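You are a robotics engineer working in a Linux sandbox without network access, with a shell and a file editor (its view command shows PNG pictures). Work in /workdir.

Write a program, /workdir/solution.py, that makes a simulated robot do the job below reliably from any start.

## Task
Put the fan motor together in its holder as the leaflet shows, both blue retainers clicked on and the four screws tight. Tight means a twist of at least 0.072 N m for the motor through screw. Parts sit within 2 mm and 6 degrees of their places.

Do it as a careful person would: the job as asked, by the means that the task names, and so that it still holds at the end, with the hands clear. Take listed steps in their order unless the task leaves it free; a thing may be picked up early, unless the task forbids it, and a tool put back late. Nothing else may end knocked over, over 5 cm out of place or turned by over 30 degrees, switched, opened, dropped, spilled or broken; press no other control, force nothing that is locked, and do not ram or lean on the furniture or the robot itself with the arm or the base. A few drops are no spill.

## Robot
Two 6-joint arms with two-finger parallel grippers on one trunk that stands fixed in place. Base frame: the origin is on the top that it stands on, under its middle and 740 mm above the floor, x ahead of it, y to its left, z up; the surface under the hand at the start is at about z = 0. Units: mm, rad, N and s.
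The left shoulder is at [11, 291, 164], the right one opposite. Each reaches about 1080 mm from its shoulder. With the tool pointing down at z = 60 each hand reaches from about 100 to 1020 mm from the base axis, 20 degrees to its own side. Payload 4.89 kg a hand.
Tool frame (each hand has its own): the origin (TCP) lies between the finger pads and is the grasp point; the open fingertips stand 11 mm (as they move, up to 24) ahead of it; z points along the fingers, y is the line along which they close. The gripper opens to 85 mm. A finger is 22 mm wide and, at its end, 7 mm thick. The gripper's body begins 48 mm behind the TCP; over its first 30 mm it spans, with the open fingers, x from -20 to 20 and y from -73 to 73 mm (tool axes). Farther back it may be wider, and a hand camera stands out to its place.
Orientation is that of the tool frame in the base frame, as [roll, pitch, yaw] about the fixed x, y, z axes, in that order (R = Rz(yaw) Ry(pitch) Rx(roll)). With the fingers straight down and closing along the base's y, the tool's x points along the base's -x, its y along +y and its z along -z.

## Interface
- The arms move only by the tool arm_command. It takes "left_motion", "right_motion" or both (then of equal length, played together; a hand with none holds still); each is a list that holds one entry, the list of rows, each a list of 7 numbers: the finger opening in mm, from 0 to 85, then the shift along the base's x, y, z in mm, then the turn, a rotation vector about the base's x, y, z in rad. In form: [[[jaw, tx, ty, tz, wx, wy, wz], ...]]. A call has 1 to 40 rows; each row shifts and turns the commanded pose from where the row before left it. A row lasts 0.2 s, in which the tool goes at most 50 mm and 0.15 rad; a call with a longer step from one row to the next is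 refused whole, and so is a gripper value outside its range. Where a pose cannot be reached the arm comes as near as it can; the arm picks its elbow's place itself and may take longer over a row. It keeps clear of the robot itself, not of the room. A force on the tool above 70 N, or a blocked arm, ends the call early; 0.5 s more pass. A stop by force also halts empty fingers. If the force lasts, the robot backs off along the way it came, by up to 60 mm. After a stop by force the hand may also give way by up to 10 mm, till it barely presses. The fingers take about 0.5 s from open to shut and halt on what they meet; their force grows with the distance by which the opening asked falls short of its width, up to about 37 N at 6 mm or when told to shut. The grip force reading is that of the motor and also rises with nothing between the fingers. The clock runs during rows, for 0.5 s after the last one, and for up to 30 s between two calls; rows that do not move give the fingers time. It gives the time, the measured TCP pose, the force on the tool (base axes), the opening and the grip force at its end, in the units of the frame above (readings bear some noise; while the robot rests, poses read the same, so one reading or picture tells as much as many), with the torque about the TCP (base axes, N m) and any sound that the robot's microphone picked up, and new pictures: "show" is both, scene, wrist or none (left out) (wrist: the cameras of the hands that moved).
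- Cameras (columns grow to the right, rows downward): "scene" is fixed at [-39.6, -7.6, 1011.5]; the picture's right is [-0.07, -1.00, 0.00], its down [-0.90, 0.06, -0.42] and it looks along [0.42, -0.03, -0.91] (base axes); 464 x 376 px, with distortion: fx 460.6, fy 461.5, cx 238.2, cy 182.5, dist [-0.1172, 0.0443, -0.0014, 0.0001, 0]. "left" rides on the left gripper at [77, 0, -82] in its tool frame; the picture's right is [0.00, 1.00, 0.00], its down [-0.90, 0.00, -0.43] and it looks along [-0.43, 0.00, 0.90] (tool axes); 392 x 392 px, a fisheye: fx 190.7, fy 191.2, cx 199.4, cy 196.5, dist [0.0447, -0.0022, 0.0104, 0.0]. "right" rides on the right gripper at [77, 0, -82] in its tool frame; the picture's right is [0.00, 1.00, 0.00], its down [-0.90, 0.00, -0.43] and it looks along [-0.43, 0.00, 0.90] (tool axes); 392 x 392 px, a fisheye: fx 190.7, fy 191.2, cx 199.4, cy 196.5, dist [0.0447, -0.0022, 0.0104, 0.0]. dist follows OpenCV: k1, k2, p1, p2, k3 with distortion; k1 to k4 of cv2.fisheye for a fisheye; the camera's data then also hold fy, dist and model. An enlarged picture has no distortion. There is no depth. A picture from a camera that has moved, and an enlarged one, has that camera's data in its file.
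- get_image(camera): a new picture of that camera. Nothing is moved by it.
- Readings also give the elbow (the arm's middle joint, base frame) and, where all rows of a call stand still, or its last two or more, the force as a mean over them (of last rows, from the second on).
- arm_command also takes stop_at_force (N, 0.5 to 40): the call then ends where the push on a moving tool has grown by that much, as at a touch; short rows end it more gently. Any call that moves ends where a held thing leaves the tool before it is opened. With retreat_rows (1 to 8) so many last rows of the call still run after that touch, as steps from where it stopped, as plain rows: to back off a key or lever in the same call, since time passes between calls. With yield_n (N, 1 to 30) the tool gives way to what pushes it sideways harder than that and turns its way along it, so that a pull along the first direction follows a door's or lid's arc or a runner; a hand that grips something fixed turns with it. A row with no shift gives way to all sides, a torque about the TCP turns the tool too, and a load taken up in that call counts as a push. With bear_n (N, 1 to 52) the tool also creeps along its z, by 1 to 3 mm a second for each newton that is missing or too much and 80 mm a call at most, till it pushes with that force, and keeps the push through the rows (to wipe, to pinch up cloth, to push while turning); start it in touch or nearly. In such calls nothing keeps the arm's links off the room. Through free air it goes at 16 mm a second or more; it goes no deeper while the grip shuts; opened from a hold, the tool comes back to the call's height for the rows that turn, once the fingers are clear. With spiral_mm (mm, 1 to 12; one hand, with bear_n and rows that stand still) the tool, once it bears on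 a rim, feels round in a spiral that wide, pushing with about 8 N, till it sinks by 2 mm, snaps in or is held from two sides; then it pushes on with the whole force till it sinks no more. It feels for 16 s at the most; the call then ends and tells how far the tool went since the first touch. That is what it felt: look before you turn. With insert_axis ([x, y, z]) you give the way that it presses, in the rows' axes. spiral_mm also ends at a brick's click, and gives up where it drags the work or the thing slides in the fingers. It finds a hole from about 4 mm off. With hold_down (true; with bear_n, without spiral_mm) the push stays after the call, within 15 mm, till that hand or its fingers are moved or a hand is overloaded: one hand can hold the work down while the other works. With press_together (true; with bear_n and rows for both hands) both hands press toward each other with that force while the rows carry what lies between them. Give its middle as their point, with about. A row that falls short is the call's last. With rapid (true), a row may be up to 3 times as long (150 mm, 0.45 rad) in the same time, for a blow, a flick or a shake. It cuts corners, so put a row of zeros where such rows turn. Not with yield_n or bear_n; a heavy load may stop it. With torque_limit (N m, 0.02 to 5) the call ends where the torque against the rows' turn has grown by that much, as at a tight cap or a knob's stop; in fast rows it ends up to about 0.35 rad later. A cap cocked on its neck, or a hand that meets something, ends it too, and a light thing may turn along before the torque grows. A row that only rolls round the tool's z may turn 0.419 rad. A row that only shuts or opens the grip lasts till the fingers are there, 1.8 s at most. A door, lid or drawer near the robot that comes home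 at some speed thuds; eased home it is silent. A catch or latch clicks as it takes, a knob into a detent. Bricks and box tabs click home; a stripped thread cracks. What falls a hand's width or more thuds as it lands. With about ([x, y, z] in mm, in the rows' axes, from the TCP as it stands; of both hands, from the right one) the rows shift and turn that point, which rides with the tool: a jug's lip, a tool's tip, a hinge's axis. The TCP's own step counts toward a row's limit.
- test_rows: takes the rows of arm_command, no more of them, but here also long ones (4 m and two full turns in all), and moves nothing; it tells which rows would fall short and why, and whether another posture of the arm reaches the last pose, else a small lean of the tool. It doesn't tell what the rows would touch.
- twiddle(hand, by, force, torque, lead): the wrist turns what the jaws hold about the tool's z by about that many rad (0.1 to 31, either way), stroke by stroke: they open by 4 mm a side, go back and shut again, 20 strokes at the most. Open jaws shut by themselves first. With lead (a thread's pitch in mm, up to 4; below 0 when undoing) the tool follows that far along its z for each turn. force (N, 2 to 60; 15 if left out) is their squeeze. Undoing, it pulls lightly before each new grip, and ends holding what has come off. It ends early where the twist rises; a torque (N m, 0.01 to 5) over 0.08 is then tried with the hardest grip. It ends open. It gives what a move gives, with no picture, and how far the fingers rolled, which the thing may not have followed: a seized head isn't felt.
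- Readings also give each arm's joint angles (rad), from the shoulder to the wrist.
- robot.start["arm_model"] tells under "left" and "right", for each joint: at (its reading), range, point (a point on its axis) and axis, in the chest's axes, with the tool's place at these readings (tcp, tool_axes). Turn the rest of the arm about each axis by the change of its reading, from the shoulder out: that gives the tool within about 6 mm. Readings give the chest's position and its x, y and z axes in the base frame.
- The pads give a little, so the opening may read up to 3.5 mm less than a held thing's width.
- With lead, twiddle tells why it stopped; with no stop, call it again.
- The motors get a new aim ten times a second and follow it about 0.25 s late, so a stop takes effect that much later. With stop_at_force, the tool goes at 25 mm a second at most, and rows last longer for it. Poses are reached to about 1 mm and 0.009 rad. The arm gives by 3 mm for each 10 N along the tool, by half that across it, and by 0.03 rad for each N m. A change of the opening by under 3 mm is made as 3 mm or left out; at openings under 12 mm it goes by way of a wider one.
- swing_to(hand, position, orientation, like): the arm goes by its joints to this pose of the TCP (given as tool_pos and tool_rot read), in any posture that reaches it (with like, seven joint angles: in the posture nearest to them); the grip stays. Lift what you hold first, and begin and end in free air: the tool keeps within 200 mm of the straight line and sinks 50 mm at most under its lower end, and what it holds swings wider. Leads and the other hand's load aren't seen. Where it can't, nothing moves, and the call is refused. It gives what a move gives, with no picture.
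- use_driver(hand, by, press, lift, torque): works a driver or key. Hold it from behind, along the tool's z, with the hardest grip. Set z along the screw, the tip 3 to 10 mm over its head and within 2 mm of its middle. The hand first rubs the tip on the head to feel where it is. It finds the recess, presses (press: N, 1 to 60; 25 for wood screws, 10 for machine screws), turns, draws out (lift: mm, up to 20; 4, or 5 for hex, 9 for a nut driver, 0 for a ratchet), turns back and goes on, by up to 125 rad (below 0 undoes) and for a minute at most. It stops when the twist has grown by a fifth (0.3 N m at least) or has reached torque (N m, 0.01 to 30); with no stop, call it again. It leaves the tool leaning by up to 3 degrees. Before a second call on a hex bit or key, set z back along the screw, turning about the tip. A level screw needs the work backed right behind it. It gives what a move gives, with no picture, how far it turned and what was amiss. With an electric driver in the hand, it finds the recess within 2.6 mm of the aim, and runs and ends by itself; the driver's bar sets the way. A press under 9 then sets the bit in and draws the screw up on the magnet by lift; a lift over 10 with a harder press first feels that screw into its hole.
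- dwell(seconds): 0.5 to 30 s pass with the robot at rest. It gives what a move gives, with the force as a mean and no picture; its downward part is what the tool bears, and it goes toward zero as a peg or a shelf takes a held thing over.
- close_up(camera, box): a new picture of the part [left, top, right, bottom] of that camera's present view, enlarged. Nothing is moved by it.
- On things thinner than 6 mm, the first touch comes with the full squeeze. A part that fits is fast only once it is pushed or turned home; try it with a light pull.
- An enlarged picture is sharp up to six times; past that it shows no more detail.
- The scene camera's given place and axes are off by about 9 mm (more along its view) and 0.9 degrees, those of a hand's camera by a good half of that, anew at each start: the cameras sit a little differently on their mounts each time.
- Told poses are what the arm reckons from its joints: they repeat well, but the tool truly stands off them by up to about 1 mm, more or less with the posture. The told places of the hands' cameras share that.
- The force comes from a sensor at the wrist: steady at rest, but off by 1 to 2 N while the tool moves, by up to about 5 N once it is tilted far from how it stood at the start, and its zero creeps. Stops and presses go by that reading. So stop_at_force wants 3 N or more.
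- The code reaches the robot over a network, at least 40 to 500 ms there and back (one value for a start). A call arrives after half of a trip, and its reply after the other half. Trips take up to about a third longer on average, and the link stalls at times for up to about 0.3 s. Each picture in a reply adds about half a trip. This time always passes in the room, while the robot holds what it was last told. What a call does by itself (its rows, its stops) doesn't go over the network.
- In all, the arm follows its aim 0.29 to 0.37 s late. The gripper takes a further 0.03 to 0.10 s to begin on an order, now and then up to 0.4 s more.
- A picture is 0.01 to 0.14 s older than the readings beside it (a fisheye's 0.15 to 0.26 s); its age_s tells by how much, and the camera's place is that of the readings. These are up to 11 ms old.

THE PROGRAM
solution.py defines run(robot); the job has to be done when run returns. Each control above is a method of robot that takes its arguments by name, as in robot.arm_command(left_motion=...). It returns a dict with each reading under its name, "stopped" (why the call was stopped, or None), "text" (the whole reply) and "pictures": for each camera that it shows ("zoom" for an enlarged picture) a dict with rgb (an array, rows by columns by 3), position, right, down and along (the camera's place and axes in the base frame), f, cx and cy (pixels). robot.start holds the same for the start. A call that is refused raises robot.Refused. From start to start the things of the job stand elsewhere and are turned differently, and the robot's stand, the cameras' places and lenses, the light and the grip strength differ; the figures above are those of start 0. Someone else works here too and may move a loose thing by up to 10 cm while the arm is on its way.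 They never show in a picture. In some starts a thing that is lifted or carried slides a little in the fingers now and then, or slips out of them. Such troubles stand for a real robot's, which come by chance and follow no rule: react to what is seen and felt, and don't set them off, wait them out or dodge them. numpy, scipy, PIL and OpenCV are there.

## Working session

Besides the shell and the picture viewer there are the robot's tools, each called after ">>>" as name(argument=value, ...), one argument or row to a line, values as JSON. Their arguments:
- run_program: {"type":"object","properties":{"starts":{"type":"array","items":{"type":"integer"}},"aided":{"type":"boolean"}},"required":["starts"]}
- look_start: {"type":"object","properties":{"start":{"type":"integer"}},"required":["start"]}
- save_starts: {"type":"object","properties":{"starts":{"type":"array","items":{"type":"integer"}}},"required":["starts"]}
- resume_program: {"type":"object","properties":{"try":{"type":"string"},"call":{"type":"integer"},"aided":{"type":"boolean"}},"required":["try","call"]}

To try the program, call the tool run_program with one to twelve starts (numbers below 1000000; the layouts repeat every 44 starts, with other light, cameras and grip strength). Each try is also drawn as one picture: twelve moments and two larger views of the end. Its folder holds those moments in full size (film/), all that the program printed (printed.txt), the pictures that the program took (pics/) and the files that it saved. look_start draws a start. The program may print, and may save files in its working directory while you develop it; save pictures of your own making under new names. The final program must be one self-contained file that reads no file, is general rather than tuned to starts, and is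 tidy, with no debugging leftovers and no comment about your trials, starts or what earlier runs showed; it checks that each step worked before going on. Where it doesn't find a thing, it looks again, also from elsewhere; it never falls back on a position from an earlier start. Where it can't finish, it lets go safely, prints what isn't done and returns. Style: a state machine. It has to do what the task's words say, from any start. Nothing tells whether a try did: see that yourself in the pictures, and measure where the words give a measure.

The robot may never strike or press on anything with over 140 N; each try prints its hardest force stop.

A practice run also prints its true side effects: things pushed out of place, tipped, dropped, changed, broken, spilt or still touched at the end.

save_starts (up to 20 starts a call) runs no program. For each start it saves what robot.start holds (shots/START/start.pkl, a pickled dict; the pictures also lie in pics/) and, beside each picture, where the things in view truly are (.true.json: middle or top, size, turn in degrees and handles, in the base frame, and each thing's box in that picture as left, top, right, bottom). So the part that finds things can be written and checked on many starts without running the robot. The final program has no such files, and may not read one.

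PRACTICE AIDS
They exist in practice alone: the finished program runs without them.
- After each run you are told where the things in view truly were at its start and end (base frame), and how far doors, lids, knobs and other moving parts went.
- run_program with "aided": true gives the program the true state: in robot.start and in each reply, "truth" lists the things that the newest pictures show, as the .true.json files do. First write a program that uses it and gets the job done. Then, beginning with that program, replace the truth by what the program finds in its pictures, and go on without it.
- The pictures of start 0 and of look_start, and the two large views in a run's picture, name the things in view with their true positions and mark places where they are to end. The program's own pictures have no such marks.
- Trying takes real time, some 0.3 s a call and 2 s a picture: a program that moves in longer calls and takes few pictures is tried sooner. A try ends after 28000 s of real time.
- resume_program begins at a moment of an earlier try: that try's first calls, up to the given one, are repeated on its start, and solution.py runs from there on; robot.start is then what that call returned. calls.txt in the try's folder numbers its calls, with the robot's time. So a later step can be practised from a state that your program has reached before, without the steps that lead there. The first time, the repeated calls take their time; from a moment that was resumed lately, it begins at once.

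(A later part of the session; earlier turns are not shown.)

```bash
cd /workdir && cat src/e_bench.py
```

```text
# ---------------------------------------------------------------- the bench

LEANS = np.radians([0, 15, -15, 30, -30, 45, -45])
OFFSETS = (0, 4, -4, 7, -7, 8.3, -8.3)    # of a part from the middle of the pads
AROUND = [radius * np.array([np.cos(a), np.sin(a), 0])
          for radius, n in ((1.1, 6), (2.2, 10)) for a in np.arange(n) * 2 * PI / n]
# Rounds of looking at the table: the hand (1: left, -1: right), its x and y, and its yaw.
ROUNDS = [[(1, 400, 285, 0.0), (-1, 400, -285, 0.0), (-1, 400, 0, 0.0)],
          [(1, 350, 330, 0.6), (1, 350, 60, -0.6), (-1, 350, -330, -0.6), (-1, 350, -60, 0.6)],
          [(1, 440, 240, -1.6), (1, 300, 40, 1.6), (-1, 440, -240, 1.6), (-1, 300, -40, -1.6)],
          [(1, 400, 450, 0.3), (-1, 400, -450, -0.3)]]
TILES = grid([-250, -75, 100], [-95, 95])
CELLS = grid([-50, 50], [-50, 50])


@dataclass(eq=False)
class Grasp:
    """The tool's pose round a thing, and the pose that the thing then has in the tool's frame.
    From a grasp that isn't direct the thing can only be put aside."""
    cost: float
    tool: np.ndarray
    held: np.ndarray
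    direct: bool
    hand: Hand = None

    def __lt__(self, other):
        return self.cost < other.cost


def resting(kind, held):
    """The pose of the likeliest rest in which a thing that is held so can be set down, if any."""
    angle = np.arccos(np.clip(-held[2, 2], -1, 1))
    return next((posed(z * UP, 0, tilt) for tilt, z in kind.rests[:2] if abs(angle - tilt) < 1.1), None)


def ways_to_take(thing):
    """All grasps that suit the thing as it lies, whatever stands round it."""
    kind, grip, axis = thing.kind, thing.kind.grip, thing.pose[:3, 2]
    first = yaw_of(thing.pose) if thing.upright else np.arctan2(axis[1], axis[0])
    tip, closed = fingertip(grip.width), finger_balls(grip.width)
    rest = PI / 2 if tilt_of(thing.pose) > 2.2 else kind.rests[0][0]    # overturned, it goes by its rim
    costs = {rest + lean: 25 + 10 * abs(lean) for lean in LEANS if not thing.seated}
    costs.update({angle: 2 * n for n, angle in enumerate(grip.angles)})
    for angle, height, offset, lift in itertools.product(costs, grip.heights, OFFSETS, (0, 0.3, 0.6)):
        direct = angle in grip.angles
        depth = grip.depth + (0 if direct else grip.deeper)
        anchor, side = apply(thing.pose, height * UP), np.outer(np.linspace(grip.beyond, -depth, 20), UP)
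        floor = anchor[2] - depth if thing.upright else 0.7
        for yaw in first + np.arange(0, 2 * PI - 0.01, grip.yaw_step):
            ahead, left = np.array([[np.cos(yaw), np.sin(yaw), 0], [-np.sin(yaw), np.cos(yaw), 0]])
            lean = wrap(angle - np.arctan2(axis @ ahead, axis[2]))
            if abs(axis @ left) > 0.13 or abs(lean) > 1.1:
                continue
            tool = tool_pose(anchor, yaw, lean) @ posed([offset, 0, depth - tip])
            tool = shifted(tool, (max(floor - lowest(carried(closed, tool)), 0) + lift * depth) * UP)
            held = posed((anchor - tool[:3, 3]) @ tool[:3, :3] * [1, 0, 1], 0, angle - PI)
            x, _, z = apply(held, side).T
            inside = np.minimum(11 - np.abs(x), tip - z)    # how far the line of touch is within the pads
            bite, spin = np.mean(inside > -0.01), first - yaw if kind.period else 0
            aside, held = abs(held[0, 3]), held @ posed(-height * UP, spin)
            drop = -lowest(carried(closed, resting(kind, held) @ inverse(held))) if grip.deeper else 0
            if bite * (depth + grip.beyond) > 0.35 * grip.depth + grip.beyond and inside.max() > 2 and drop < 3.5:
                cost = (costs[angle] + 0.8 * aside + 12 * (1 - bite) + 2 * max(drop, 0)
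                        + 10 * max(3 - inside.max(), 0) + 8 * abs(wrap(spin, PI / 2))
                        + 1.5 * grip.heights.index(height) + 20 * abs(axis @ left))
                yield Grasp(cost, tool, held, direct)


def column(balls, pose):
    """What the balls sweep on their way down to pose."""
    return np.vstack([carried(balls, shifted(pose, z * UP)) for z in (0, 10, 25, 45, 70)])


def alike(pose, other, distance):
    return norm((pose - other)[:3, 3]) < distance and norm((pose - other)[:3, :3]) < 0.1


class Bench:
    """Both hands and all that is known of the table. While one hand works the other is parked."""

    def __init__(self, robot):
        self.hands = {1: Hand(robot, "left"), -1: Hand(robot, "right")}
        self.room = [Thing(POST, posed([-40, 0, 0]))]
        self.room += [Thing(ARM_BASE, posed(at(hand.base, 0))) for hand in self.hands.values()]
        self.things = []     # what stands or lies about
        self.stack = []      # what has been put in its place
        self.ghosts = []     # what wasn't there at a closer look
        self.refused = []    # grasps that could not be made
        self.tiles = {}      # the pictures of each round
        self.origin = None   # where the held thing was taken from

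    def known(self, kind):
        return [thing for thing in self.things if thing.kind is kind]

    @property
    def obstacles(self):
        return self.things + self.stack

    def ceiling(self, point):
        """The height of what stands near point."""
        plumb = np.linspace(at(point, 0), at(point, 200), 21)
        return max([thing.top for thing in self.obstacles
                    if thing.kind is not LEAFLET and thing.distance(plumb).min() < 45], default=0)

    # -- moving

    def leeway(self, hand, poses, balls):
        """How far the arm keeps from itself, the other arm and the room at the poses, and its links
        from the things. balls fill its gripper."""
        postures = [hand.posture(pose) for pose in poses]
        if None in postures:
            return -np.inf
        ends = [np.vstack([carried(balls, pose), p.lower[-2:]]) for pose, p in zip(poses, postures)]
        links = np.vstack([posture.lower for posture in postures])
        whole = np.vstack([links, *ends])
        return min(*(apart(end, posture.upper) for end, posture in zip(ends, postures)),
                   apart(whole, self.hands[-hand.outward].parked), gap(whole, self.room),
                   gap(links, self.obstacles) - 10)

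    def clear(self, hand, poses, leeway, margin):
        balls = hand.balls()
        swept = np.vstack([carried(balls, pose) for pose in poses])
        return gap(swept, self.obstacles) > margin and self.leeway(hand, poses, balls) >= leeway

    def routes(self, hand, goal):
        """Lists of corners that lead up, across and down to goal, clear of all that is known:
        straight, in a bow away from the robot, or by a place where the wrist has room to turn."""
        start, balls = hand.pose, hand.balls()
        if not self.clear(hand, [goal], 0, 0.5):
            return
        leeway = min(8, *(self.leeway(hand, [pose], balls) - 2 for pose in (start, goal)))
        leeway = max(leeway, -12)
        rises = [next((rise for rise in range(0, 400, 20)
                       if not self.clear(hand, [shifted(pose, (rise + 20) * UP)], leeway, 0)), 400)
                 for pose in (start, goal)]
        for bow in (0, 90, 180, None):
            for level in min(start[2, 3], goal[2, 3]) + 20 * np.arange(12) ** 1.3:
                up, over = (shifted(pose, np.clip(level - pose[2, 3], 0, rise) * UP)
                            for pose, rise in zip((start, goal), rises))
                a, b = hand.coordinates(up), hand.coordinates(over)
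                x, y, _, yaw, lean = (a + b) / 2
                vias = ([tool_pose([340, 100 * hand.outward, level], *v[3:]) for v in (a, b)] if bow is None
                        else [tool_pose([x + bow, y, level], yaw, lean)])
                path = hand.path([up, *vias, over], 20)[1:]
                if min(lowest(carried(balls, pose)) for pose in path) > 45 and self.clear(hand, path, leeway, 14):
                    yield [up, *vias, over, goal]
                    break

    def travel(self, hand, goal, depth=0.0):
        """Takes the hand to goal if it can get there and sink by depth; returns whether it did."""
        for corners in self.routes(hand, goal):
            if goal is not hand.park:
                self.park(self.hands[-hand.outward])
            objection = hand.objection(corners + [shifted(goal, -depth * UP)])
            if not objection:
                hand.move(*corners)
                return True
            if "no clear posture" in objection:
                break
        return False

    def park(self, hand):
        return alike(hand.pose, hand.park, 10) or self.travel(hand, hand.park)

    def effort(self, hand, tool, balls):
        """The hand's effort at the pose; it grows as the arm's leeway there and above shrinks."""
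        leeway = self.leeway(hand, [shifted(tool, z * UP) for z in (0, 40, 80)], balls)
        return hand.effort(tool) + max(30 - leeway, 0) / 3 if leeway > 2 else np.inf

    # -- finding things

    def missing(self, wanted):
        return [kind for kind in dict.fromkeys(wanted) if len(self.known(kind)) < wanted.count(kind)]

    def hidden(self, point, eye, margin=-0.5):
        return gap(balls_at(np.linspace(point, eye, 120), margin), self.obstacles) < 0

    def credible(self, thing, eye):
        """Whether the thing is neither inside nor behind another, and no known ghost."""
        return not self.hidden(thing.middle, eye) and not any(
            ghost.kind is thing.kind and norm(ghost.middle - thing.middle) < 10 for ghost in self.ghosts)

    def add(self, thing):
        self.things.append(thing)
        if thing.kind is HOLDER:
            self.room[3:] = [Thing(WALL, thing.pose @ wall) for wall in WALLS]
        if thing.kind in SEATS:
            self.stock(thing)

    def stock(self, stand):
        """Expects a thing in each of the stand's seats."""
        kind, seats = SEATS[stand.kind]
        self.things += [Thing(kind, stand.pose @ seat) for seat in seats]

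    def seek(self, kind, point, half, floors):
        """Looks twice, from above all things, for one of the kind near point; None if there is none."""
        x, y = np.clip(point[:2], (280, -330), (450, 330))
        hand, pictures = self.hands[1 if y > 0 else -1], []
        hand.jaw = 0.0
        posts = [tool_pose([x + ahead, y + aside, 275], 0)
                 for ahead, aside in ((0, -50), (0, 50), (0, -130), (0, 130), (90, -50), (90, 50))]
        for post in sorted(posts, key=lambda post: self.hidden(point, (post @ hand.lens_pose)[:3, 3], 8)):
            if len(pictures) < 2 and self.travel(hand, post):
                pictures.append(hand.look(point, kind.span + half + 5))
        return next((thing for thing in locate(pictures, kind, point, half, floors) if thing.score > 0.45
                     and any(self.credible(thing, picture.eye) for picture in pictures)), None)

    def recognise(self, tiles, wanted):
        """Adds what the tiles (picture, centre) show of the wanted things, usual rests first.
        What is doubtful gets a closer look."""
        for usual, kind in itertools.product((True, False), [HOLDER, *FIXTURES, *LOOSE]):
            rests, tries = kind.rests[:kind.usual] if usual else kind.rests[kind.usual:], 3
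            if kind not in self.missing(wanted) or not rests:
                continue
            found = [(thing, picture) for picture, centre in tiles for cell in CELLS
                     for thing in spot(picture, kind, centre + cell, 50, rests, 1 + (kind.span < 25))]
            for thing, picture in sorted(found, key=lambda pair: -pair[0].score):
                if tries and thing.score > 0.35 and kind in self.missing(wanted) and self.credible(thing, picture.eye):
                    sure = kind is HOLDER or usual and thing.score > 0.65 and kind is not DRIVER_STAND
                    if seen := thing if sure else self.seek(kind, thing.middle, 15, [0]):
                        self.add(seen)
                    else:
                        self.ghosts.append(thing)
                        tries -= 1

    def search(self, wanted):
        """Looks over the table, from ever new places, till all wanted things are known."""
        for n, posts in enumerate(ROUNDS):
            if not self.missing(wanted):
                return
            if n not in self.tiles:
                self.tiles[n] = []
                for side, x, y, yaw in posts:
                    hand = self.hands[side]
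                    hand.jaw = 0.0
                    if self.travel(hand, tool_pose([x, y, 350], yaw)):
                        self.tiles[n] += [(hand.look(at(c, 0), 150), c) for c in TILES + (x, y)]
            for picture, _ in self.tiles[n]:
                picture.correct()
            self.recognise(self.tiles[n], wanted)
        self.ghosts = []

    def find_leaflet(self):
        """It stands up at the far side, where a camera or a wrist could meet it."""
        for hand, y in itertools.product(self.hands.values(), (0, 100)):
            hand.jaw = 0.0
            if not self.known(LEAFLET) and self.travel(hand, tool_pose([380, y * hand.outward, 400], 0)):
                picture = hand.look([520, 0, 40], 380)
                found = [thing for cell in grid(range(470, 721, 60), range(-240, 241, 60))
                         for thing in spot(picture, LEAFLET, cell, 30, LEAFLET.rests)]
                self.things += sorted((t for t in found if t.score > 0.4), key=lambda t: -t.score)[:1]

    def calibrate(self, pictures, height):
        """Each hand adds three views of the holder to its pictures and fits its camera to them."""
        holder, poses = self.known(HOLDER)[0], []
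        for hand in self.hands.values():
            hand.jaw, hand.shift = 85.0, np.zeros(3)
            above = at(holder.middle, height)
            heading = hand.posture(tool_pose(above, 0)).heading
            for roll in (-2 * PI / 3, 0, 2 * PI / 3):
                if self.travel(hand, tool_pose(above, heading + roll)):
                    pictures[hand].append(hand.look(holder.middle, 90))
            if len(pictures[hand]) < 3:
                raise Trouble(f"the {hand.side} hand can't look at the holder from all sides")
            poses.append(hand.calibrate(pictures[hand], holder.pose))
        holder.pose = poses[1]
        self.hands[1].shift = at((poses[1] - poses[0])[:2, 3], 0)

    def view(self, hand, thing, height):
        """Two pictures of the thing from different sides, with the hand at height."""
        pictures, (x, y, _, yaw, _) = [], hand.coordinates(hand.pose)
        shape = thing.kind.head or thing.kind.shape
        point = apply(thing.pose, shape.middle)
        for swing in (0, 1, -1, 2, 0.5, -0.5):
            if len(pictures) < 2 and self.travel(hand, tool_pose(at(point, height), yaw + swing * PI / 2)):
                pictures.append(hand.look(point, np.linalg.norm(shape.edges[:, :3] - shape.middle, axis=1).max() + 9))
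        if len(pictures) < 2:
            raise Trouble(f"the {thing.kind.name} can't be looked at from two sides")
        return pictures

    def examine(self, hand, thing, afresh):
        """Corrects the thing's pose by a close look; forgets the thing if it isn't there."""
        kind = thing.kind
        point = apply(thing.pose, kind.head.middle) if thing.seated else thing.middle
        pictures = [hand.look(point, (3 * kind.radius if thing.seated else kind.span) + 12)]
        best = measure(pictures, kind, thing.pose, 8, looseness(kind, thing.pose))
        if afresh and not thing.seated and (best.score < 0.7 or not thing.upright):
            back = shifted(hand.pose, -100 * at(hand.pose[:3, 2], 0))    # leaning fingers would hide it
            if any(self.travel(hand, shifted(back, side * back[:3, 1])) for side in (70, -70)):
                pictures.append(hand.look(point, kind.span + 12))
                found = locate(pictures, kind, point, 10, [max(thing.bottom, 0)])
                best = found[0] if found and found[0].score > 0.4 else best
        if best.score < 0.4:
            self.things.remove(thing)
            self.ghosts.append(thing)
            raise Trouble(f"the {kind.name} is no longer where it was seen")
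        thing.pose = best.pose

    # -- taking and leaving things

    def grasps(self, thing):
        """The grasps that keep clear of the other things, cheapest first."""
        grip = thing.kind.grip
        near = [other for other in self.obstacles if other is not thing and other.distance(thing.middle) < 350]
        opened = gripper_balls(grip.width + grip.spare)
        balls = np.vstack([opened, finger_balls(grip.width)])
        heap = sorted(ways_to_take(thing))
        while heap:
            grasp = heapq.heappop(heap)
            if grasp.hand:
                if not any(other.hand is grasp.hand and alike(other.tool, grasp.tool, 12) for other in self.refused):
                    yield grasp
                continue
            swept = column(opened, grasp.tool)
            if gap(swept, [thing]) < 0.5 or lowest(swept) < -3:
                continue
            room = min(gap(column(balls, grasp.tool), near), 12)
            for hand in self.hands.values():
                effort = self.effort(hand, grasp.tool, balls) if room > 0.5 else np.inf
                if effort < np.inf:
                    cost = grasp.cost + effort + 30 / (1 + room) - 30 / 13
                    heapq.heappush(heap, replace(grasp, cost=cost, hand=hand))

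    def choose(self, kind):
        """The thing of the kind that is easiest to take, else a part that lies next to one, else None."""
        wanted = self.known(kind)
        neighbours = [thing for thing in self.things
                      if thing.kind in LOOSE and thing.kind is not kind and not thing.seated
                      and any(thing.distance(other.middle) < kind.span + 40 for other in wanted)]
        for things in (wanted, neighbours):
            costs = [next((grasp.cost for grasp in self.grasps(thing)), np.inf) for thing in things]
            if min(costs, default=np.inf) < np.inf:
                return things[np.argmin(costs)]
        self.refused = []
        return None

    def approach(self, thing):
        """Brings a hand above the best grasp that it can reach, and returns that."""
        grip = thing.kind.grip
        for grasp in self.grasps(thing):
            height = max(thing.top + 25, 60) - lowest(carried(finger_balls(grip.width), grasp.tool))
            grasp.hand.jaw = min(grip.width + grip.spare, 85)
            self.refused.append(grasp)
            if self.travel(grasp.hand, shifted(grasp.tool, height * UP), height):
                return self.refused.pop()
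        raise Trouble(f"neither hand can get at the {thing.kind.name}")

    def aim_at(self, thing):
        """Approaches and examines the thing till the hand stands right above its grasp."""
        grasp = self.approach(thing)
        for afresh in (True, False, False):
            before = grasp
            self.examine(grasp.hand, thing, afresh)
            grasp = self.approach(thing)
            if grasp.hand is before.hand and alike(grasp.tool, before.tool, 5):
                break
        return grasp

    def take(self, thing, grasp):
        hand, kind, grip = grasp.hand, thing.kind, thing.kind.grip
        hover, goal = hand.pose[2, 3], grasp.tool[:3, 3]
        above = goal + (grip.depth + 6) * UP
        self.refused.append(grasp)
        if hand.feel(above - hand.pose[:3, 3], 5, 5):
            raise Trouble(f"the fingers met something above the {kind.name}")
        hand.settle(above, tolerance=0.7)
        on_table = lowest(carried(finger_balls(grip.width), grasp.tool)) < 1.5
        hand.feel(goal - 2.5 * on_table * UP - hand.pose[:3, 3], 4, 0.8 if on_table else 1.5)
        if hand.pose[2, 3] > goal[2] + 2:
            raise Trouble(f"the fingers met something at the {kind.name}")
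        self.refused = []
        hand.grip(grip.squeeze if grasp.direct else 0.94 * grip.squeeze)
        if not hand.spans(kind):
            raise Trouble(f"the fingers did not close on the {kind.name}")
        miss = (goal - hand.pose[:3, 3]) @ grasp.tool[:3, :3]
        hand.load = Thing(kind, shifted(grasp.held, miss * [1, 0, 1]))
        self.tiles, self.origin = {}, grasp.tool @ grasp.held
        try:
            hand.slide((hover - hand.pose[2, 3]) * UP, 10)
            hand.check_load()
        finally:
            if hand.load:
                self.things.remove(thing)

    def draw_near(self, hand, tool):
        """Carries the load low over the table to just short of that pose, so that it can't fall far."""
        way = at((hand.pose - tool)[:2, 3], 0)
        near = shifted(tool, 140 * unit(way))
        sink = lowest(carried(hand.balls(), near)) - max(hand.bottom, 55)
        near = shifted(near, -sink * UP)
        if norm(way) > 170 and sink > 30 and self.clear(hand, hand.path([near, shifted(near, sink * UP)], 20), 8, 14):
            self.travel(hand, near)

    def bring(self, hand, poses, height, exactly=True):
        """Brings the held thing to height above that of the poses which suits the arm best."""
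        def tool_for(pose):
            return shifted(pose, (height - pose[2, 3]) * UP) @ inverse(hand.load.pose)

        efforts = [self.effort(hand, pose @ inverse(hand.load.pose), hand.balls()) for pose in poses]
        for pose in (poses[n] for n in np.argsort(efforts) if efforts[n] < np.inf):
            self.draw_near(hand, tool_for(pose))
            if self.travel(hand, tool_for(pose), height - pose[2, 3]):
                if exactly:
                    hand.check_load()
                    hand.move(tool_for(pose))
                return pose
        raise Trouble(f"the {hand.load.kind.name} can't be brought to its place")

    def lower(self, hand, entry, home):
        """Feels the held thing's foot down from entry to home, trying round about where it sticks."""
        foot, height = hand.load.pose[:3, 3], entry[2] + 2.5
        slack = 5 if hand.load.kind.height > 100 else 1.8
        hand.settle(at(entry, hand.foot[2]), foot, 1.0)
        if hand.feel(at(entry, height + 2) - hand.foot, 5, 4):
            height = hand.foot[2] + 2.5
        offset, centre, deepest, around = np.zeros(3), np.zeros(3), np.inf, iter(())
        while offset is not None:
            share = np.clip((entry[2] - height) / (entry[2] - home[2]), 0, 1)
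            hand.settle(at(entry + share * (home - entry), height) + centre + offset, foot)
            hand.feel(home + centre + offset - 1.5 * UP - hand.foot, 5, 1.3)
            if hand.foot[2] < home[2] + slack:
                return
            if hand.foot[2] < deepest - 2:
                centre, deepest, around = centre + offset, hand.foot[2], iter(AROUND)
            height, offset = hand.foot[2] + 2.5, next(around, None)
            hand.slide(2.5 * UP)
        raise Trouble(f"the {hand.load.kind.name} does not go into its place")

    def let_go(self, hand):
        """Opens the fingers and lifts them clear."""
        thing = Thing(hand.load.kind, hand.pose @ hand.load.pose)
        hand.load = None
        hand.grip(thing.kind.grip.width + thing.kind.grip.spare)
        hand.slide((max(self.ceiling(thing.middle), thing.top, 40) + 20 - hand.tips) * UP)

    def set_down(self, hand):
        """Lowers the held thing till it rests on whatever is under it, and lets go."""
        if not hand.feel(min(15 - hand.bottom, 0) * UP, 5, 4):
            hand.feel(-(hand.tips + 4) * UP, 4, 1.5)
        self.let_go(hand)

    def withdraw(self, hand):
        """Lifts the hand clear of what stands round it; unless it has a load, it first opens."""
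        rise = max(self.ceiling(hand.foot if hand.load else hand.pose[:3, 3]), 40) + 20 - hand.bottom
        if rise > 0:
            if not hand.load:
                hand.grip(hand.opening + 8)
            hand.slide(rise * UP)

    def free_places(self, hand, rest):
        """Poses with room round them in which the held thing can be left, each with the grasp
        that takes it again."""
        kind = hand.load.kind
        spots = grid(range(160, 461, 20), range(-260, 261, 20), [0])
        spots = spots[[min(norm((spot - h.base)[:2]) for h in self.hands.values()) > 290 for spot in spots]]
        lying = [posed(0.0, yaw) @ rest for yaw in np.arange(8) * PI / 4]
        poses = [shifted(pose, at(spot - Thing(kind, pose).middle, 0)) for spot in spots for pose in lying]
        axes = np.array([apply(pose, np.linspace([0, 0, 0], kind.height * UP, 7)) for pose in poses])
        rooms = np.min([thing.distance(axes).min(1) for thing in self.obstacles], 0) - kind.radius
        costs = np.linalg.norm(axes[:, 3] - hand.foot, axis=1) / 50 - np.minimum(rooms, 50)
        usual = tilt_of(rest) < kind.rests[0][0] + 0.1
        opened = gripper_balls(kind.grip.width + kind.grip.spare)
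        for pose in (poses[n] for n in np.argsort(costs)[:150] if rooms[n] > 10):
            tool = pose @ inverse(hand.load.pose)
            if gap(column(opened, tool), self.obstacles) > 8 and self.effort(hand, tool, hand.balls()) < 10:
                grasp = next(self.grasps(Thing(kind, pose)), None)
                if grasp and (grasp.direct or not usual):
                    yield grasp, pose

    def put_aside(self, hand):
        """Lays the held thing on a free spot; one that is held on end goes back into its hole."""
        kind = hand.load.kind
        rest = resting(kind, hand.load.pose)
        if rest is None:
            poses, height = [self.origin], self.ceiling(self.origin[:3, 3]) + 15
        else:
            places = sorted(itertools.islice(self.free_places(hand, rest), 12), key=lambda pair: pair[0])
            poses, height = [pose for _, pose in places[:5]], rest[2, 3] + 55
        pose = self.bring(hand, poses, height, exactly=False)
        self.set_down(hand)
        self.things.append(Thing(kind, pose))

    def empty(self, hand):
        """Shuts the fingers; whatever has stuck between them is left on a free spot."""
        hand.grip(0)
        if hand.opening > 2.5:
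            unknown = replace(STATOR, name="stuck thing", grip=Grip(hand.opening, (31,), 14, spare=40))
            hand.load = Thing(unknown, posed([0, 0, 65], 0, PI))
            self.put_aside(hand)
            self.things.pop()

    def pushes(self, thing):
        """Poses of the shut fingers behind a thing, each with a shift after which it can be taken."""
        balls, body = gripper_balls(0), apply(thing.pose, thing.kind.points)
        flat = thing.pose if thing.upright or thing.kind.head else posed(at(thing.middle, 0))
        for length, heading in itertools.product((30, 60, 100), np.arange(16) * PI / 8):
            ahead, left = turn(heading * UP).T[:2]
            track = balls_at(np.vstack([body + way * ahead for way in range(20, length + 21, 10)]), 0)
            ends = (Thing(thing.kind, shifted(flat, (length + more) * ahead)) for more in (-6, 10))
            if gap(track, self.obstacles + self.room) < 3 or not all(any(self.grasps(end)) for end in ends):
                continue
            back = ((thing.middle - body) @ ahead).max() + 12
            for height, aside, lean, spin in itertools.product(
                    (max(thing.bottom, 0) + 1.5, thing.top - 4), (0, 5, -5), LEANS, np.arange(4) * PI / 2):
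                fingers = carried(finger_balls(0), tool_pose(0.0, heading + spin, lean))
                tips = fingers[fingers[:, 2] < lowest(fingers) + 3, :3].mean(0)
                place = at(thing.middle - back * ahead + aside * left - tips, height - lowest(fingers))
                tool = tool_pose(place, heading + spin, lean)
                free = next((way for way in range(0, int(back), 2)
                             if gap(carried(balls, shifted(tool, way * ahead)), [thing]) < 0), 0)
                shift = (free + length) * ahead
                swept = np.vstack([column(balls, shifted(tool, k * shift)) for k in np.linspace(0, 1, 6)])
                if (free and lowest(swept) > 0 and gap(column(balls, tool), [thing]) > 1
                        and gap(swept, self.obstacles) > 1):
                    yield tool, shift

    def nudge(self, thing):
        """Pushes a thing that no hand can take out into the open, and looks where it then lies."""
        rise, balls = max(thing.top + 25, 60), gripper_balls(0)
        self.things.remove(thing)
        for tool, shift in self.pushes(thing):
            for hand in self.hands.values():
                hand.jaw = 0.0
                if (max(self.effort(hand, pose, balls) for pose in (tool, shifted(tool, shift))) < np.inf
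                        and self.travel(hand, shifted(tool, rise * UP), rise)):
                    if not hand.feel(-rise * UP, 5, 3):
                        hand.feel(shift, 8, 3)
                    hand.slide(rise * UP)
                    seen = self.seek(thing.kind, thing.middle + shift, 35, [0])
                    self.things += [seen] if seen else []
                    return
        raise Trouble(f"neither hand can get at the {thing.kind.name}")
```

```bash
cd /workdir && cat src/f_job.py
```

```text
# ---------------------------------------------------------------- the job

@dataclass
class Step:
    """A part, the thing on whose axis it goes, the height of its foot when home and where it first
    meets the others, how far it is left to slide down by itself, and the hole that it goes into."""
    kind: Kind
    on: Kind
    foot: float
    entry: float
    slide: float = 0.0
    hole: tuple = (0.0, 0.0)


STEPS = [
    Step(REAR_SHIELD, HOLDER, 30, 35),
    Step(BUSH, REAR_SHIELD, 40, 45),
    Step(FELT, REAR_SHIELD, 40, 52),
    Step(RETAINER, REAR_SHIELD, 46, 49),
    Step(WASHER, REAR_SHIELD, 54.5, 57),
    Step(STATOR, REAR_SHIELD, 49, 60),
    Step(ROTOR, REAR_SHIELD, 8, 58),
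    Step(SLEEVE, REAR_SHIELD, 81, 164, slide=10),
    Step(WASHER, REAR_SHIELD, 91, 164, slide=4),
    Step(FRONT_SHIELD, STATOR, 76, 144),
    *(Step(SCREW, FRONT_SHIELD, 57, 100.3, hole=hole) for hole in HOLES),
    Step(DRIVER, DRIVER_STAND, 6, 70),
    Step(BUSH, FRONT_SHIELD, 106, 164),
    Step(FELT, FRONT_SHIELD, 106, 118),
    Step(RETAINER, FRONT_SHIELD, 112, 157),
]
SHAFT_ENTRY = 140    # a part that meets the others higher than this goes over the shaft
TIGHT_HEAD = 104     # the height of a screw's head when it is driven home
TORQUE = 0.1
CLICK_FORCE = 50
PATIENCE = 12        # setbacks borne within one step

State = Enum("State", "SURVEY FIND PICK NUDGE PUT_ASIDE TIGHTEN PLACE CLICK CONFIRM RECOVER FINISH")


def sits(thing, home):
    """Whether the thing was seen well, and at the pose home."""
    if not thing or thing.score < 0.48 or tilt_of(thing.pose) > 0.09:
        return False
    miss = thing.middle - Thing(thing.kind, home).middle
    return norm(miss[:2]) < 2 + 0.03 * thing.kind.height and abs(miss[2]) < 2


class Job:
    """The state machine: each state is a method that does its work and returns the next state."""

    def __init__(self, robot):
        self.robot, self.bench = robot, Bench(robot)
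        self.hand = self.bench.hands[-1]    # the one that worked last
        self.done, self.setbacks, self.surveyed = 0, 0, False
        self.offered = False    # whether the present part has been brought to its place
        self.retry = False      # whether the held part gets another try before it is put aside
        self.clicked = False
        self.shaft_top, self.tight = None, []

    def run(self):
        state = State.SURVEY
        while state:
            self.setbacks += state in (State.NUDGE, State.PUT_ASIDE, State.RECOVER)
            if self.setbacks > PATIENCE:
                state = State.FINISH
            try:
                state = getattr(self, state.name.lower())()
            except (Trouble, self.robot.Refused) as trouble:
                print(f"{state.name.lower()}: {trouble}")
                state = None if state is State.FINISH else State.RECOVER

    @property
    def step(self):
        return STEPS[self.done]

    @property
    def wanted(self):
        return FIXTURES + [step.kind for step in STEPS[self.done:]]

    @property
    def use(self):
        """The state that follows once the present step's thing is in the hand."""
        return State.TIGHTEN if self.step.kind is DRIVER else State.PLACE

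    def fitted(self, kind):
        return [thing for thing in self.bench.obstacles if thing.kind is kind][-1]

    @property
    def home(self):
        """The pose in which the present step's part is to end."""
        base = self.fitted(self.step.on).pose
        return posed(at(apply(base, [*self.step.hole, 0]), self.step.foot), yaw_of(base))

    def sight(self, kind, pose):
        """The part near pose in the stack, measured from two sides."""
        height = max(self.bench.ceiling(pose[:3, 3]), Thing(kind, pose).top) + 45
        pictures = self.bench.view(self.hand, Thing(kind, pose), height)
        return measure(pictures, kind, pose, 1.5 + 0.03 * kind.height,
                       (1.5, 1.5, 2, 0.02, 0.02, 0.03 * bool(kind.period)))

    def survey(self):
        bench = self.bench
        bench.search([HOLDER])
        if not bench.known(HOLDER):
            raise Trouble("the holder is nowhere to be seen")
        pictures = {hand: [] for hand in bench.hands.values()}
        bench.calibrate(pictures, 240)
        bench.find_leaflet()
        bench.search(self.wanted)
        for kind in bench.missing([LEAFLET, *SEATS]):
            raise Trouble(f"the {kind.name} is nowhere to be seen")
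        bench.calibrate(pictures, 115)
        self.surveyed = True
        return State.FIND

    def find(self):
        if self.done == len(STEPS):
            return State.FINISH
        kind = self.step.kind
        if kind in self.bench.missing(self.wanted):
            self.bench.search(self.wanted)
        if not self.bench.known(kind):
            for stand in (stand for stand, (held, _) in SEATS.items() if held is kind):
                self.bench.stock(self.fitted(stand))
            raise Trouble(f"no {kind.name} is to be seen")
        if self.step.entry > SHAFT_ENTRY:
            rotor = self.sight(ROTOR, posed(at(self.home[:3, 3], 8)))
            top = apply(rotor.pose, [0, 0, ROTOR.height])
            self.shaft_top = top if rotor.score > 0.45 else self.home[:3, 3]
        return State.PICK

    def pick(self):
        bench = self.bench
        thing = bench.choose(self.step.kind)
        if not thing:
            return State.NUDGE
        grasp = bench.aim_at(thing)
        self.hand, self.retry = grasp.hand, grasp.direct and thing.kind is self.step.kind
        bench.take(thing, grasp)
        return self.use if self.retry else State.PUT_ASIDE

    def nudge(self):
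        thing = self.bench.known(self.step.kind)[-1]
        if thing.seated:
            raise Trouble(f"neither hand can get at the {thing.kind.name}")
        self.bench.nudge(thing)
        return State.FIND

    def put_aside(self):
        self.bench.put_aside(self.hand)
        return State.PICK

    def tighten(self):
        bench, hand = self.bench, self.hand
        screws = [thing for thing in bench.stack if thing.kind is SCREW and thing not in self.tight]
        if not screws:
            return State.PLACE
        head, height = apply(screws[0].pose, [0, 0, SCREW.height]), bench.ceiling(screws[0].middle) + 15
        bench.bring(hand, [posed(head, hand.coordinates(hand.pose)[3])], height)
        tip = hand.load.pose[:3, 3]
        if hand.feel(head + 9 * UP - hand.foot, 5, 5):
            raise Trouble("the driver met something above the screw")
        hand.settle(head + 6 * UP, tip)
        stopped = hand.note(self.robot.use_driver(hand=hand.side, by=100, press=10, lift=4, torque=TORQUE))
        depth = hand.foot[2]
        hand.slide((height - depth) * UP, 10)
        if "twist" not in stopped or depth > TIGHT_HEAD + 2:
            raise Trouble(f"the screw did not come tight: {stopped}")
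        self.tight.append(screws[0])
        self.retry = True
        return State.TIGHTEN

    def place(self):
        bench, hand, step, home = self.bench, self.hand, self.step, self.home
        if step.kind is SCREW:
            yaws = np.arctan2(step.hole[1], step.hole[0]) + PI + np.array([0, 0.3, -0.3])
        else:
            yaws = {DRIVER: [-PI / 2], ROTOR: np.arange(8) * PI / 4}.get(step.kind, np.arange(4) * PI / 2)
        end, self.offered = home[:3, 3] + step.slide * UP, True
        bench.bring(hand, [posed(end, yaw_of(home) + yaw) for yaw in yaws], bench.ceiling(end) + 15)
        bench.lower(hand, at(self.shaft_top if step.entry > SHAFT_ENTRY else end, step.entry), end)
        bench.let_go(hand)
        return State.CONFIRM

    def click(self):
        """Presses on the retainer's collar with the fingers a little apart, the shaft between them."""
        hand, top = self.hand, self.home[:3, 3] + RETAINER.height * UP
        hand.heard = ""
        hand.grip(12)
        tips = [0, 0, fingertip(hand.opening)]
        hand.settle(at(top, hand.tips), tips)
        if hand.feel(top + 4 * UP - apply(hand.pose, tips), 5, 4):
            raise Trouble("the fingers met something above the retainer")
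        hand.settle(top + 2 * UP, tips)
        free, way = hand.push, 0
        try:
            while "snap" not in hand.heard and hand.push < free + CLICK_FORCE and way < 30:
                hand.slide(-2 * UP)
                way += 2
        finally:
            self.clicked = "snap" in hand.heard or hand.push > free + CLICK_FORCE and hand.tips < top[2] - 0.5
        hand.jaw = 16.0
        hand.slide(way * UP, 5)
        self.bench.withdraw(hand)
        if not self.clicked:
            raise Trouble("the retainer did not click")
        return State.CONFIRM

    def confirm(self):
        kind, home = self.step.kind, self.home
        if kind is DRIVER:
            home = home @ posed(0.0, -PI / 2)
        thing = self.sight(kind, home)
        if not sits(thing, home):
            holder = self.fitted(HOLDER).middle
            floors = np.arange(0, self.bench.ceiling(holder), 20)
            thing = self.bench.seek(kind, at(holder, floors[-1] / 2), 55, floors)
        if not sits(thing, home):
            self.bench.things += [thing] if thing else []
            self.offered = self.clicked = False
            raise Trouble(f"the {kind.name} does not sit in its place")
        if kind is RETAINER and not self.clicked:
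            return State.CLICK
        self.bench.stack.append(thing)
        self.done, self.setbacks, self.offered, self.clicked = self.done + 1, 0, False, False
        return State.FIND

    def recover(self):
        """Gets the hand clear and takes the step up again from as far as it has come."""
        self.bench.tiles = {}
        self.bench.withdraw(self.hand)
        if not self.surveyed:
            return State.SURVEY
        if not self.hand.load:
            self.bench.empty(self.hand)
            return State.CONFIRM if self.offered else State.FIND
        if self.retry:
            self.retry = False
            return self.use
        self.offered = False
        return State.PUT_ASIDE

    def finish(self):
        for step in STEPS[self.done:]:
            print(f"not done: {step.kind.name}")
        self.bench.withdraw(self.hand)
        if self.hand.load:
            self.bench.put_aside(self.hand)
        for hand in self.bench.hands.values():
            self.bench.park(hand)


def run(robot):
    Job(robot).run()
```

```bash
cd /workdir && cat dev/lab.py dev/ed.py dev/tail.py lg build.sh && ls runs | tail -30 && ls runs/030_start24 | head -20
```

```text
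import glob,pickle,sys,time,os,json
for f in sorted(glob.glob('/workdir/src/[a-z]_*.py')):
    exec(compile(open(f).read(),f,'exec'))
np.set_printoptions(precision=2,suppress=True,linewidth=200)
KINDS={k.name:k for k in [HOLDER,LEAFLET,DRIVER,*FIXTURES,*LOOSE]}
NAME={'rear end shield':REAR_SHIELD,'wound stator':STATOR,'front end shield':FRONT_SHIELD,'motor rotor':ROTOR,'black spacer sleeve':SLEEVE,'oil felt ring':FELT,'bronze bush':BUSH,'red thrust washer':WASHER,'blue bearing retainer':RETAINER,'motor through screw':SCREW}
class FakeHand:
    def __init__(s,**k): s.__dict__.update(k)
_M={}
def meta(d):
    if d not in _M: _M[d]=pickle.load(open(f'/workdir/runs/{d}/meta.pkl','rb'))
    return _M[d]
def pic(d,m,final=True):
    """m: meta entry or call number"""
    M=meta(d)
    if not isinstance(m,dict): m=[q for q in M if q['n']==m][0]
    fs=sorted(glob.glob(f'/workdir/runs/{d}/pics/*_zoom.json'),key=lambda f:int(os.path.basename(f).split('_')[0]))
    b=fs[len(fs)-len(M)+[q['n'] for q in M].index(m['n'])][:-5]
    data=json.load(open(b+'.json'));data['rgb']=cv2.imread(b+'.png')[...,::-1]
    c=[q for q in M if q['side']==m['side']][-1] if final else m
    p=Picture(data,FakeHand(told=m['told'],opening=m['opening'],mount=c['mount'],bias=c['bias'],shift=c['shift']));p.m=m
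    return p
def state(d,n):
    fs=sorted((int(f.split('_')[-1][:-4]),f) for f in glob.glob(f'/workdir/runs/{d}/state_*.pkl'))
    s=pickle.load(open([f for k,f in fs if k<=n][-1],'rb'))
    for k in ('things','stack'): s[k]=[Thing(KINDS[a],b) for a,b in s[k] if a in KINDS]
    return s
def draw(v,shape=None,pose=None,k=2,im=None,col=(0,255,0)):
    if im is None: im=cv2.resize(np.uint8(v.rgb),None,fx=k,fy=k,interpolation=cv2.INTER_CUBIC)
    if shape is not None:
        P=apply(pose,shape.outline(pose,v.eye)[:,:3]);ok=v.shows(P)
        for u,o in zip(v.project(P),ok):
            if abs(u).max()<1e4: cv2.circle(im,(int(round((u[0]+.5)*k-.5)),int(round((u[1]+.5)*k-.5))),1 if k>1 else 0,col if o else (255,0,255),-1)
    return im
def sheet(ims,cols,out='/workdir/t.png'):
    h=max(i.shape[0] for i in ims);w=max(i.shape[1] for i in ims);rows=(len(ims)+cols-1)//cols
    o=np.zeros((h*rows,w*cols,3),np.uint8)
    for k,i in enumerate(ims): o[k//cols*h:k//cols*h+i.shape[0],k%cols*w:k%cols*w+i.shape[1]]=i
    cv2.imwrite(out,o[...,::-1])
def show(t):
    p=t.pose;a=p[:3,2];return '%s foot %s mid %s yaw %.1f tilt %.1f az %.0f sc %.2f'%(t.kind.name,p[:3,3],t.middle,np.degrees(yaw_of(p)),np.degrees(tilt_of(p)),np.degrees(np.arctan2(a[1],a[0])),t.score)
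def ed(name,*pairs):
    import glob
    p=glob.glob(f'/workdir/src/{name}*.py')[0] if len(name)==1 else name; s=open(p).read()
    for a,b in zip(pairs[::2],pairs[1::2]):
        assert s.count(a)==1,(name,s.count(a),a)
        s=s.replace(a,b)
    open(p,'w').write(s)


# ======================================================== development only
import pickle as _pickle, time as _time, traceback as _tb, sys as _sys
np.set_printoptions(precision=2, suppress=True, linewidth=220)
_LOG = open('log.txt', 'w'); _META = []; _N = [0]; _JOB = [None]; _TRUTH = {}; _CLOCK = [0.0]
_NAME = {'rear end shield': REAR_SHIELD, 'wound stator': STATOR, 'front end shield': FRONT_SHIELD, 'motor rotor': ROTOR, 'black spacer sleeve': SLEEVE,
         'oil felt ring': FELT, 'bronze bush': BUSH, 'red thrust washer': WASHER, 'blue bearing retainer': RETAINER, 'motor through screw': SCREW}
def log(*a): print('%4d %6.1f' % (_N[0], _CLOCK[0]), *a, file=_LOG, flush=True)
def _show(t):
    p = t.pose
    return '%s foot %s mid %s yaw %.1f tilt %.1f sc %.2f' % (t.kind.name, p[:3, 3], t.middle, np.degrees(yaw_of(p)), np.degrees(tilt_of(p)), t.score)
def _true(kind, point):
    c = [t for t in _TRUTH.get('now', []) if _NAME.get(t['name']) is kind or (kind is DRIVER and 'driver' in t['name'])]
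    if not c: return ''
    t = min(c, key=lambda t: norm(np.subtract(t['centre'], point)))
    return '| TRUE %s yaw %s tilt %s z %s d=%s' % (t['centre'], t.get('yaw'), t.get('tilt'), t.get('foot_top_z'), np.subtract(point, t['centre']))
def _rot(e): return Rotation.from_euler('xyz', e).as_matrix()
class _Robot:
    def __init__(s, r): s._r = r; s.start = r.start; s.Refused = r.Refused
    def __getattr__(s, name):
        f = getattr(s._r, name)
        def call(**k):
            _N[0] += 1
            try: r = f(**k)
            except s.Refused as e:
                log('  REFUSED', name, e); raise
            _CLOCK[0] = r.get('clock', _CLOCK[0])
            if name == 'close_up': _TRUTH['now'] = r.get('truth', [])
            elif name == 'test_rows':
                if 'short' in r['text']: log('  test', r['text'][:5], r['text'].split('(')[1][:150])
            else:
                side = k.get('hand') or ('left' if 'left_motion' in k else 'right')
                why = (r['stopped'] or '').replace('the force on the tool changed by as much as was asked', 'TOUCH').split('; the commanded')[0].split('): ', 1)[-1]
                log('   .', name[:3], side[0], len(k.get(side + '_motion', [[]])[0]), {a: b for a, b in k.items() if 'motion' not in a} or '', np.array(r[side + '_tool_pos']), np.degrees(yaw_and_lean(_rot(r[side + '_tool_rot']))).round(), 'F', np.array(r[side + '_ft_force']),
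                    'w', r[side + '_gripper_width'], 'g', r[side + '_grip_force'], why, r.get('heard') or '', r.get('turned') or '')
                if name == 'use_driver': log('   text', [l for l in r['text'].split('\n') if not any(q in l for q in ('tool_', '_force', 'torque:', 'gripper_w', 'joint', 'elbow', 'chest', 'clock'))])
            return r
        return call
def _wrap(owner, name, after=None, before=None):
    f = getattr(owner, name)
    def g(*a, **k):
        if before: before(*a, **k)
        try: r = f(*a, **k)
        except Trouble as e:
            if after and name in ('check_load',): after(None, *a, **k)
            raise
        if after: after(r, *a, **k)
        return r
    setattr(owner, name, g)
def _look(p, h, point, radius):
    _META.append(dict(n=_N[0], side=h.side, told=h.told, opening=h.opening, mount=h.mount, bias=h.bias, shift=h.shift, point=np.array(point), radius=radius, who=_sys._getframe(2).f_code.co_name,
                      load=h.load and (h.load.kind.name, h.load.pose), truth=_TRUTH['now'], step=_JOB[0].done))
    _pickle.dump(_META, open('meta.pkl', 'wb'))
_wrap(Hand, 'look', _look)
_wrap(Hand, 'calibrate', lambda r, h, *a: log('calibrated', h.side, h.mount[:3, 3], Rotation.from_matrix(h.mount[:3, :3]).as_rotvec() * 1000, 'bias', h.bias, 'holder', r[:2, 3], np.degrees(yaw_of(r))))
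_follow = follow
def follow(p, held):
    t = _follow(p, held)
    if t.score < 0.5: log('  follow', '%.2f' % t.score, (inverse(p.tool) @ t.pose)[:3, 3])
    return t
def _load(r, h):
    if not h.load: return log('load gone')
    t = Thing(h.load.kind, h.pose @ h.load.pose, h.load.score)
    log('load', h.side, 'in tool', h.load.pose[:3, 3], _show(t), _true(t.kind, t.middle))
_wrap(Hand, 'check_load', _load, lambda h: log('  nominal', h.load.pose[:3, 3]))
_wrap(Bench, 'add', lambda r, b, t: log('found', _show(t)))
_wrap(Bench, 'seek', lambda r, b, k, p, *a: log('seek', k.name, p, '->', r and _show(r), _true(k, p if r is None else r.middle)))
_wrap(Bench, 'find_leaflet', lambda r, b: log('leaflet', [_show(t) for t in b.known(LEAFLET)]))
_wrap(Bench, 'examine', lambda r, b, h, t, a: log('examined', _show(t), _true(t.kind, t.middle)))
_wrap(Bench, 'approach', lambda r, b, t: log('grasp', r.hand.side, r.tool[:3, 3], np.degrees(yaw_and_lean(r.tool)), 'held', r.held[:3, 3], '' if r.direct else 'INDIRECT'))
_wrap(Bench, 'lower', lambda r, b, h, e, home: log('lowered foot', h.foot, 'home', home))
_wrap(Job, 'sight', lambda r, j, k, p: log('sighted', _show(r), 'miss', r.middle - Thing(k, p).middle, _true(k, r.middle)))
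_locate = locate
def locate(pictures, kind, *a):
    r = _locate(pictures, kind, *a)
    log('  locate', kind.name, ['%.2f t%.0f a%.0f %s' % (t.score, np.degrees(tilt_of(t.pose)), np.degrees(np.arctan2(t.pose[1, 2], t.pose[0, 2])), t.middle.round()) for t in r[:3]])
    return r
_measure = measure
def measure(pictures, kind, *a):
    t = _measure(pictures, kind, *a)
    log('  measure', kind.name, '%.2f' % t.score, 'tint', pictures[0].tint(kind.shape, t.pose))
    return t
for _s in State:
    def _b(j, _s=_s):
        log('== STATE', _s.name, j.done, STEPS[j.done].kind.name if j.done < len(STEPS) else '', 'cpu %.0f' % _time.process_time())
        _pickle.dump(dict(state=_s.name, done=j.done, hand=j.hand.outward, things=[(t.kind.name, t.pose) for t in j.bench.things], stack=[(t.kind.name, t.pose) for t in j.bench.stack]), open('state_%d.pkl' % _N[0], 'wb'))
    _wrap(Job, _s.name.lower(), None, _b)
_print = print
def print(*a, **k):
    _print(*a, **k)
    if 'file' not in k: log('PRINT', *a)
def run(robot):
    job = _JOB[0] = Job(_Robot(robot))
    try: job.run()
    except Exception:
        log(_tb.format_exc()); raise
    log('END done', job.done, 'cpu %.0f' % _time.process_time())
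#!/bin/sh
# lg run from to [all]
if [ -n "$4" ]; then awk -v a=$2 -v b=$3 '$1>=a && $1<=b' /workdir/runs/$1/log.txt | cut -c1-${W:-190}
else awk -v a=$2 -v b=$3 '$1>=a && $1<=b' /workdir/runs/$1/log.txt | grep -v "   \. \|  test \|nominal\|not done" | cut -c1-${W:-190}; fi
#!/bin/sh
cd /workdir
if [ "$1" = final ]; then cat src/[a-z]_*.py > solution.py; else cat src/[a-z]_*.py dev/tail.py > solution.py; fi
python -m py_compile solution.py && wc -l solution.py
028_start56
028_start60
028_start61
028_start63
028_start89
028_start9
028_start93
028_start98
029_start134
029_start137
029_start142
029_start146
029_start151
029_start52
029_start56
029_start60
029_start9
029_start96
030_start20
030_start21
030_start22
030_start23
030_start24
030_start25
030_start26
030_start27
030_start28
030_start29
030_start30
030_start31
calls.txt
film
film.png
log.txt
meta.pkl
pics
printed.txt
solution.py
state_0.pkl
state_106.pkl
state_115.pkl
state_121.pkl
state_131.pkl
state_140.pkl
state_146.pkl
state_157.pkl
state_170.pkl
state_177.pkl
state_189.pkl
state_201.pkl
```

```bash
cd /workdir && W=170 ./lg 030_start24 660 730 | head -90
```

```text
 674 1405.8   locate screw ['0.46 t92 a-179 [ 308. -114.    3.]', '0.44 t88 a-176 [ 308. -113.    2.]']
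 674 1405.8 seek screw [ 323.06 -111.2     3.36] -> screw foot [ 334.45 -113.47    3.83] mid [ 308.47 -114.02    2.95] yaw 1.0 tilt 91.9 sc 0.46 
 674 1405.8 found screw foot [ 334.45 -113.47    3.83] mid [ 308.47 -114.02    2.95] yaw 1.0 tilt 91.9 sc 0.46
 674 1405.8 == STATE PICK 13 screw cpu 179
 674 1405.8 == STATE NUDGE 13 screw cpu 179
 674 1405.8 PRINT nudge: neither hand can get at the screw
 674 1405.8 == STATE RECOVER 13 screw cpu 181
 675 1409.3 == STATE FIND 13 screw cpu 181
 711 1455.6   locate screw ['0.36 t89 a-87 [53.  1. 10.]', '0.34 t84 a91 [51.  6.  5.]']
 711 1455.6 seek screw [51.52  4.24  3.39] -> None 
 719 1470.4   locate screw ['0.51 t88 a-178 [ 309. -114.   -0.]']
 719 1470.4 seek screw [ 323.19 -111.8     3.38] -> screw foot [ 334.78 -112.7    -1.28] mid [ 308.82 -113.67   -0.28] yaw -177.9 tilt 87.8 sc 0.51 
 719 1470.4 found screw foot [ 334.78 -112.7    -1.28] mid [ 308.82 -113.67   -0.28] yaw -177.9 tilt 87.8 sc 0.51
 719 1470.4 == STATE PICK 13 screw cpu 186
 719 1470.4 == STATE NUDGE 13 screw cpu 186
 719 1470.4 PRINT nudge: neither hand can get at the screw
 719 1470.4 == STATE RECOVER 13 screw cpu 188
 720 1474.2 == STATE FIND 13 screw cpu 188
```

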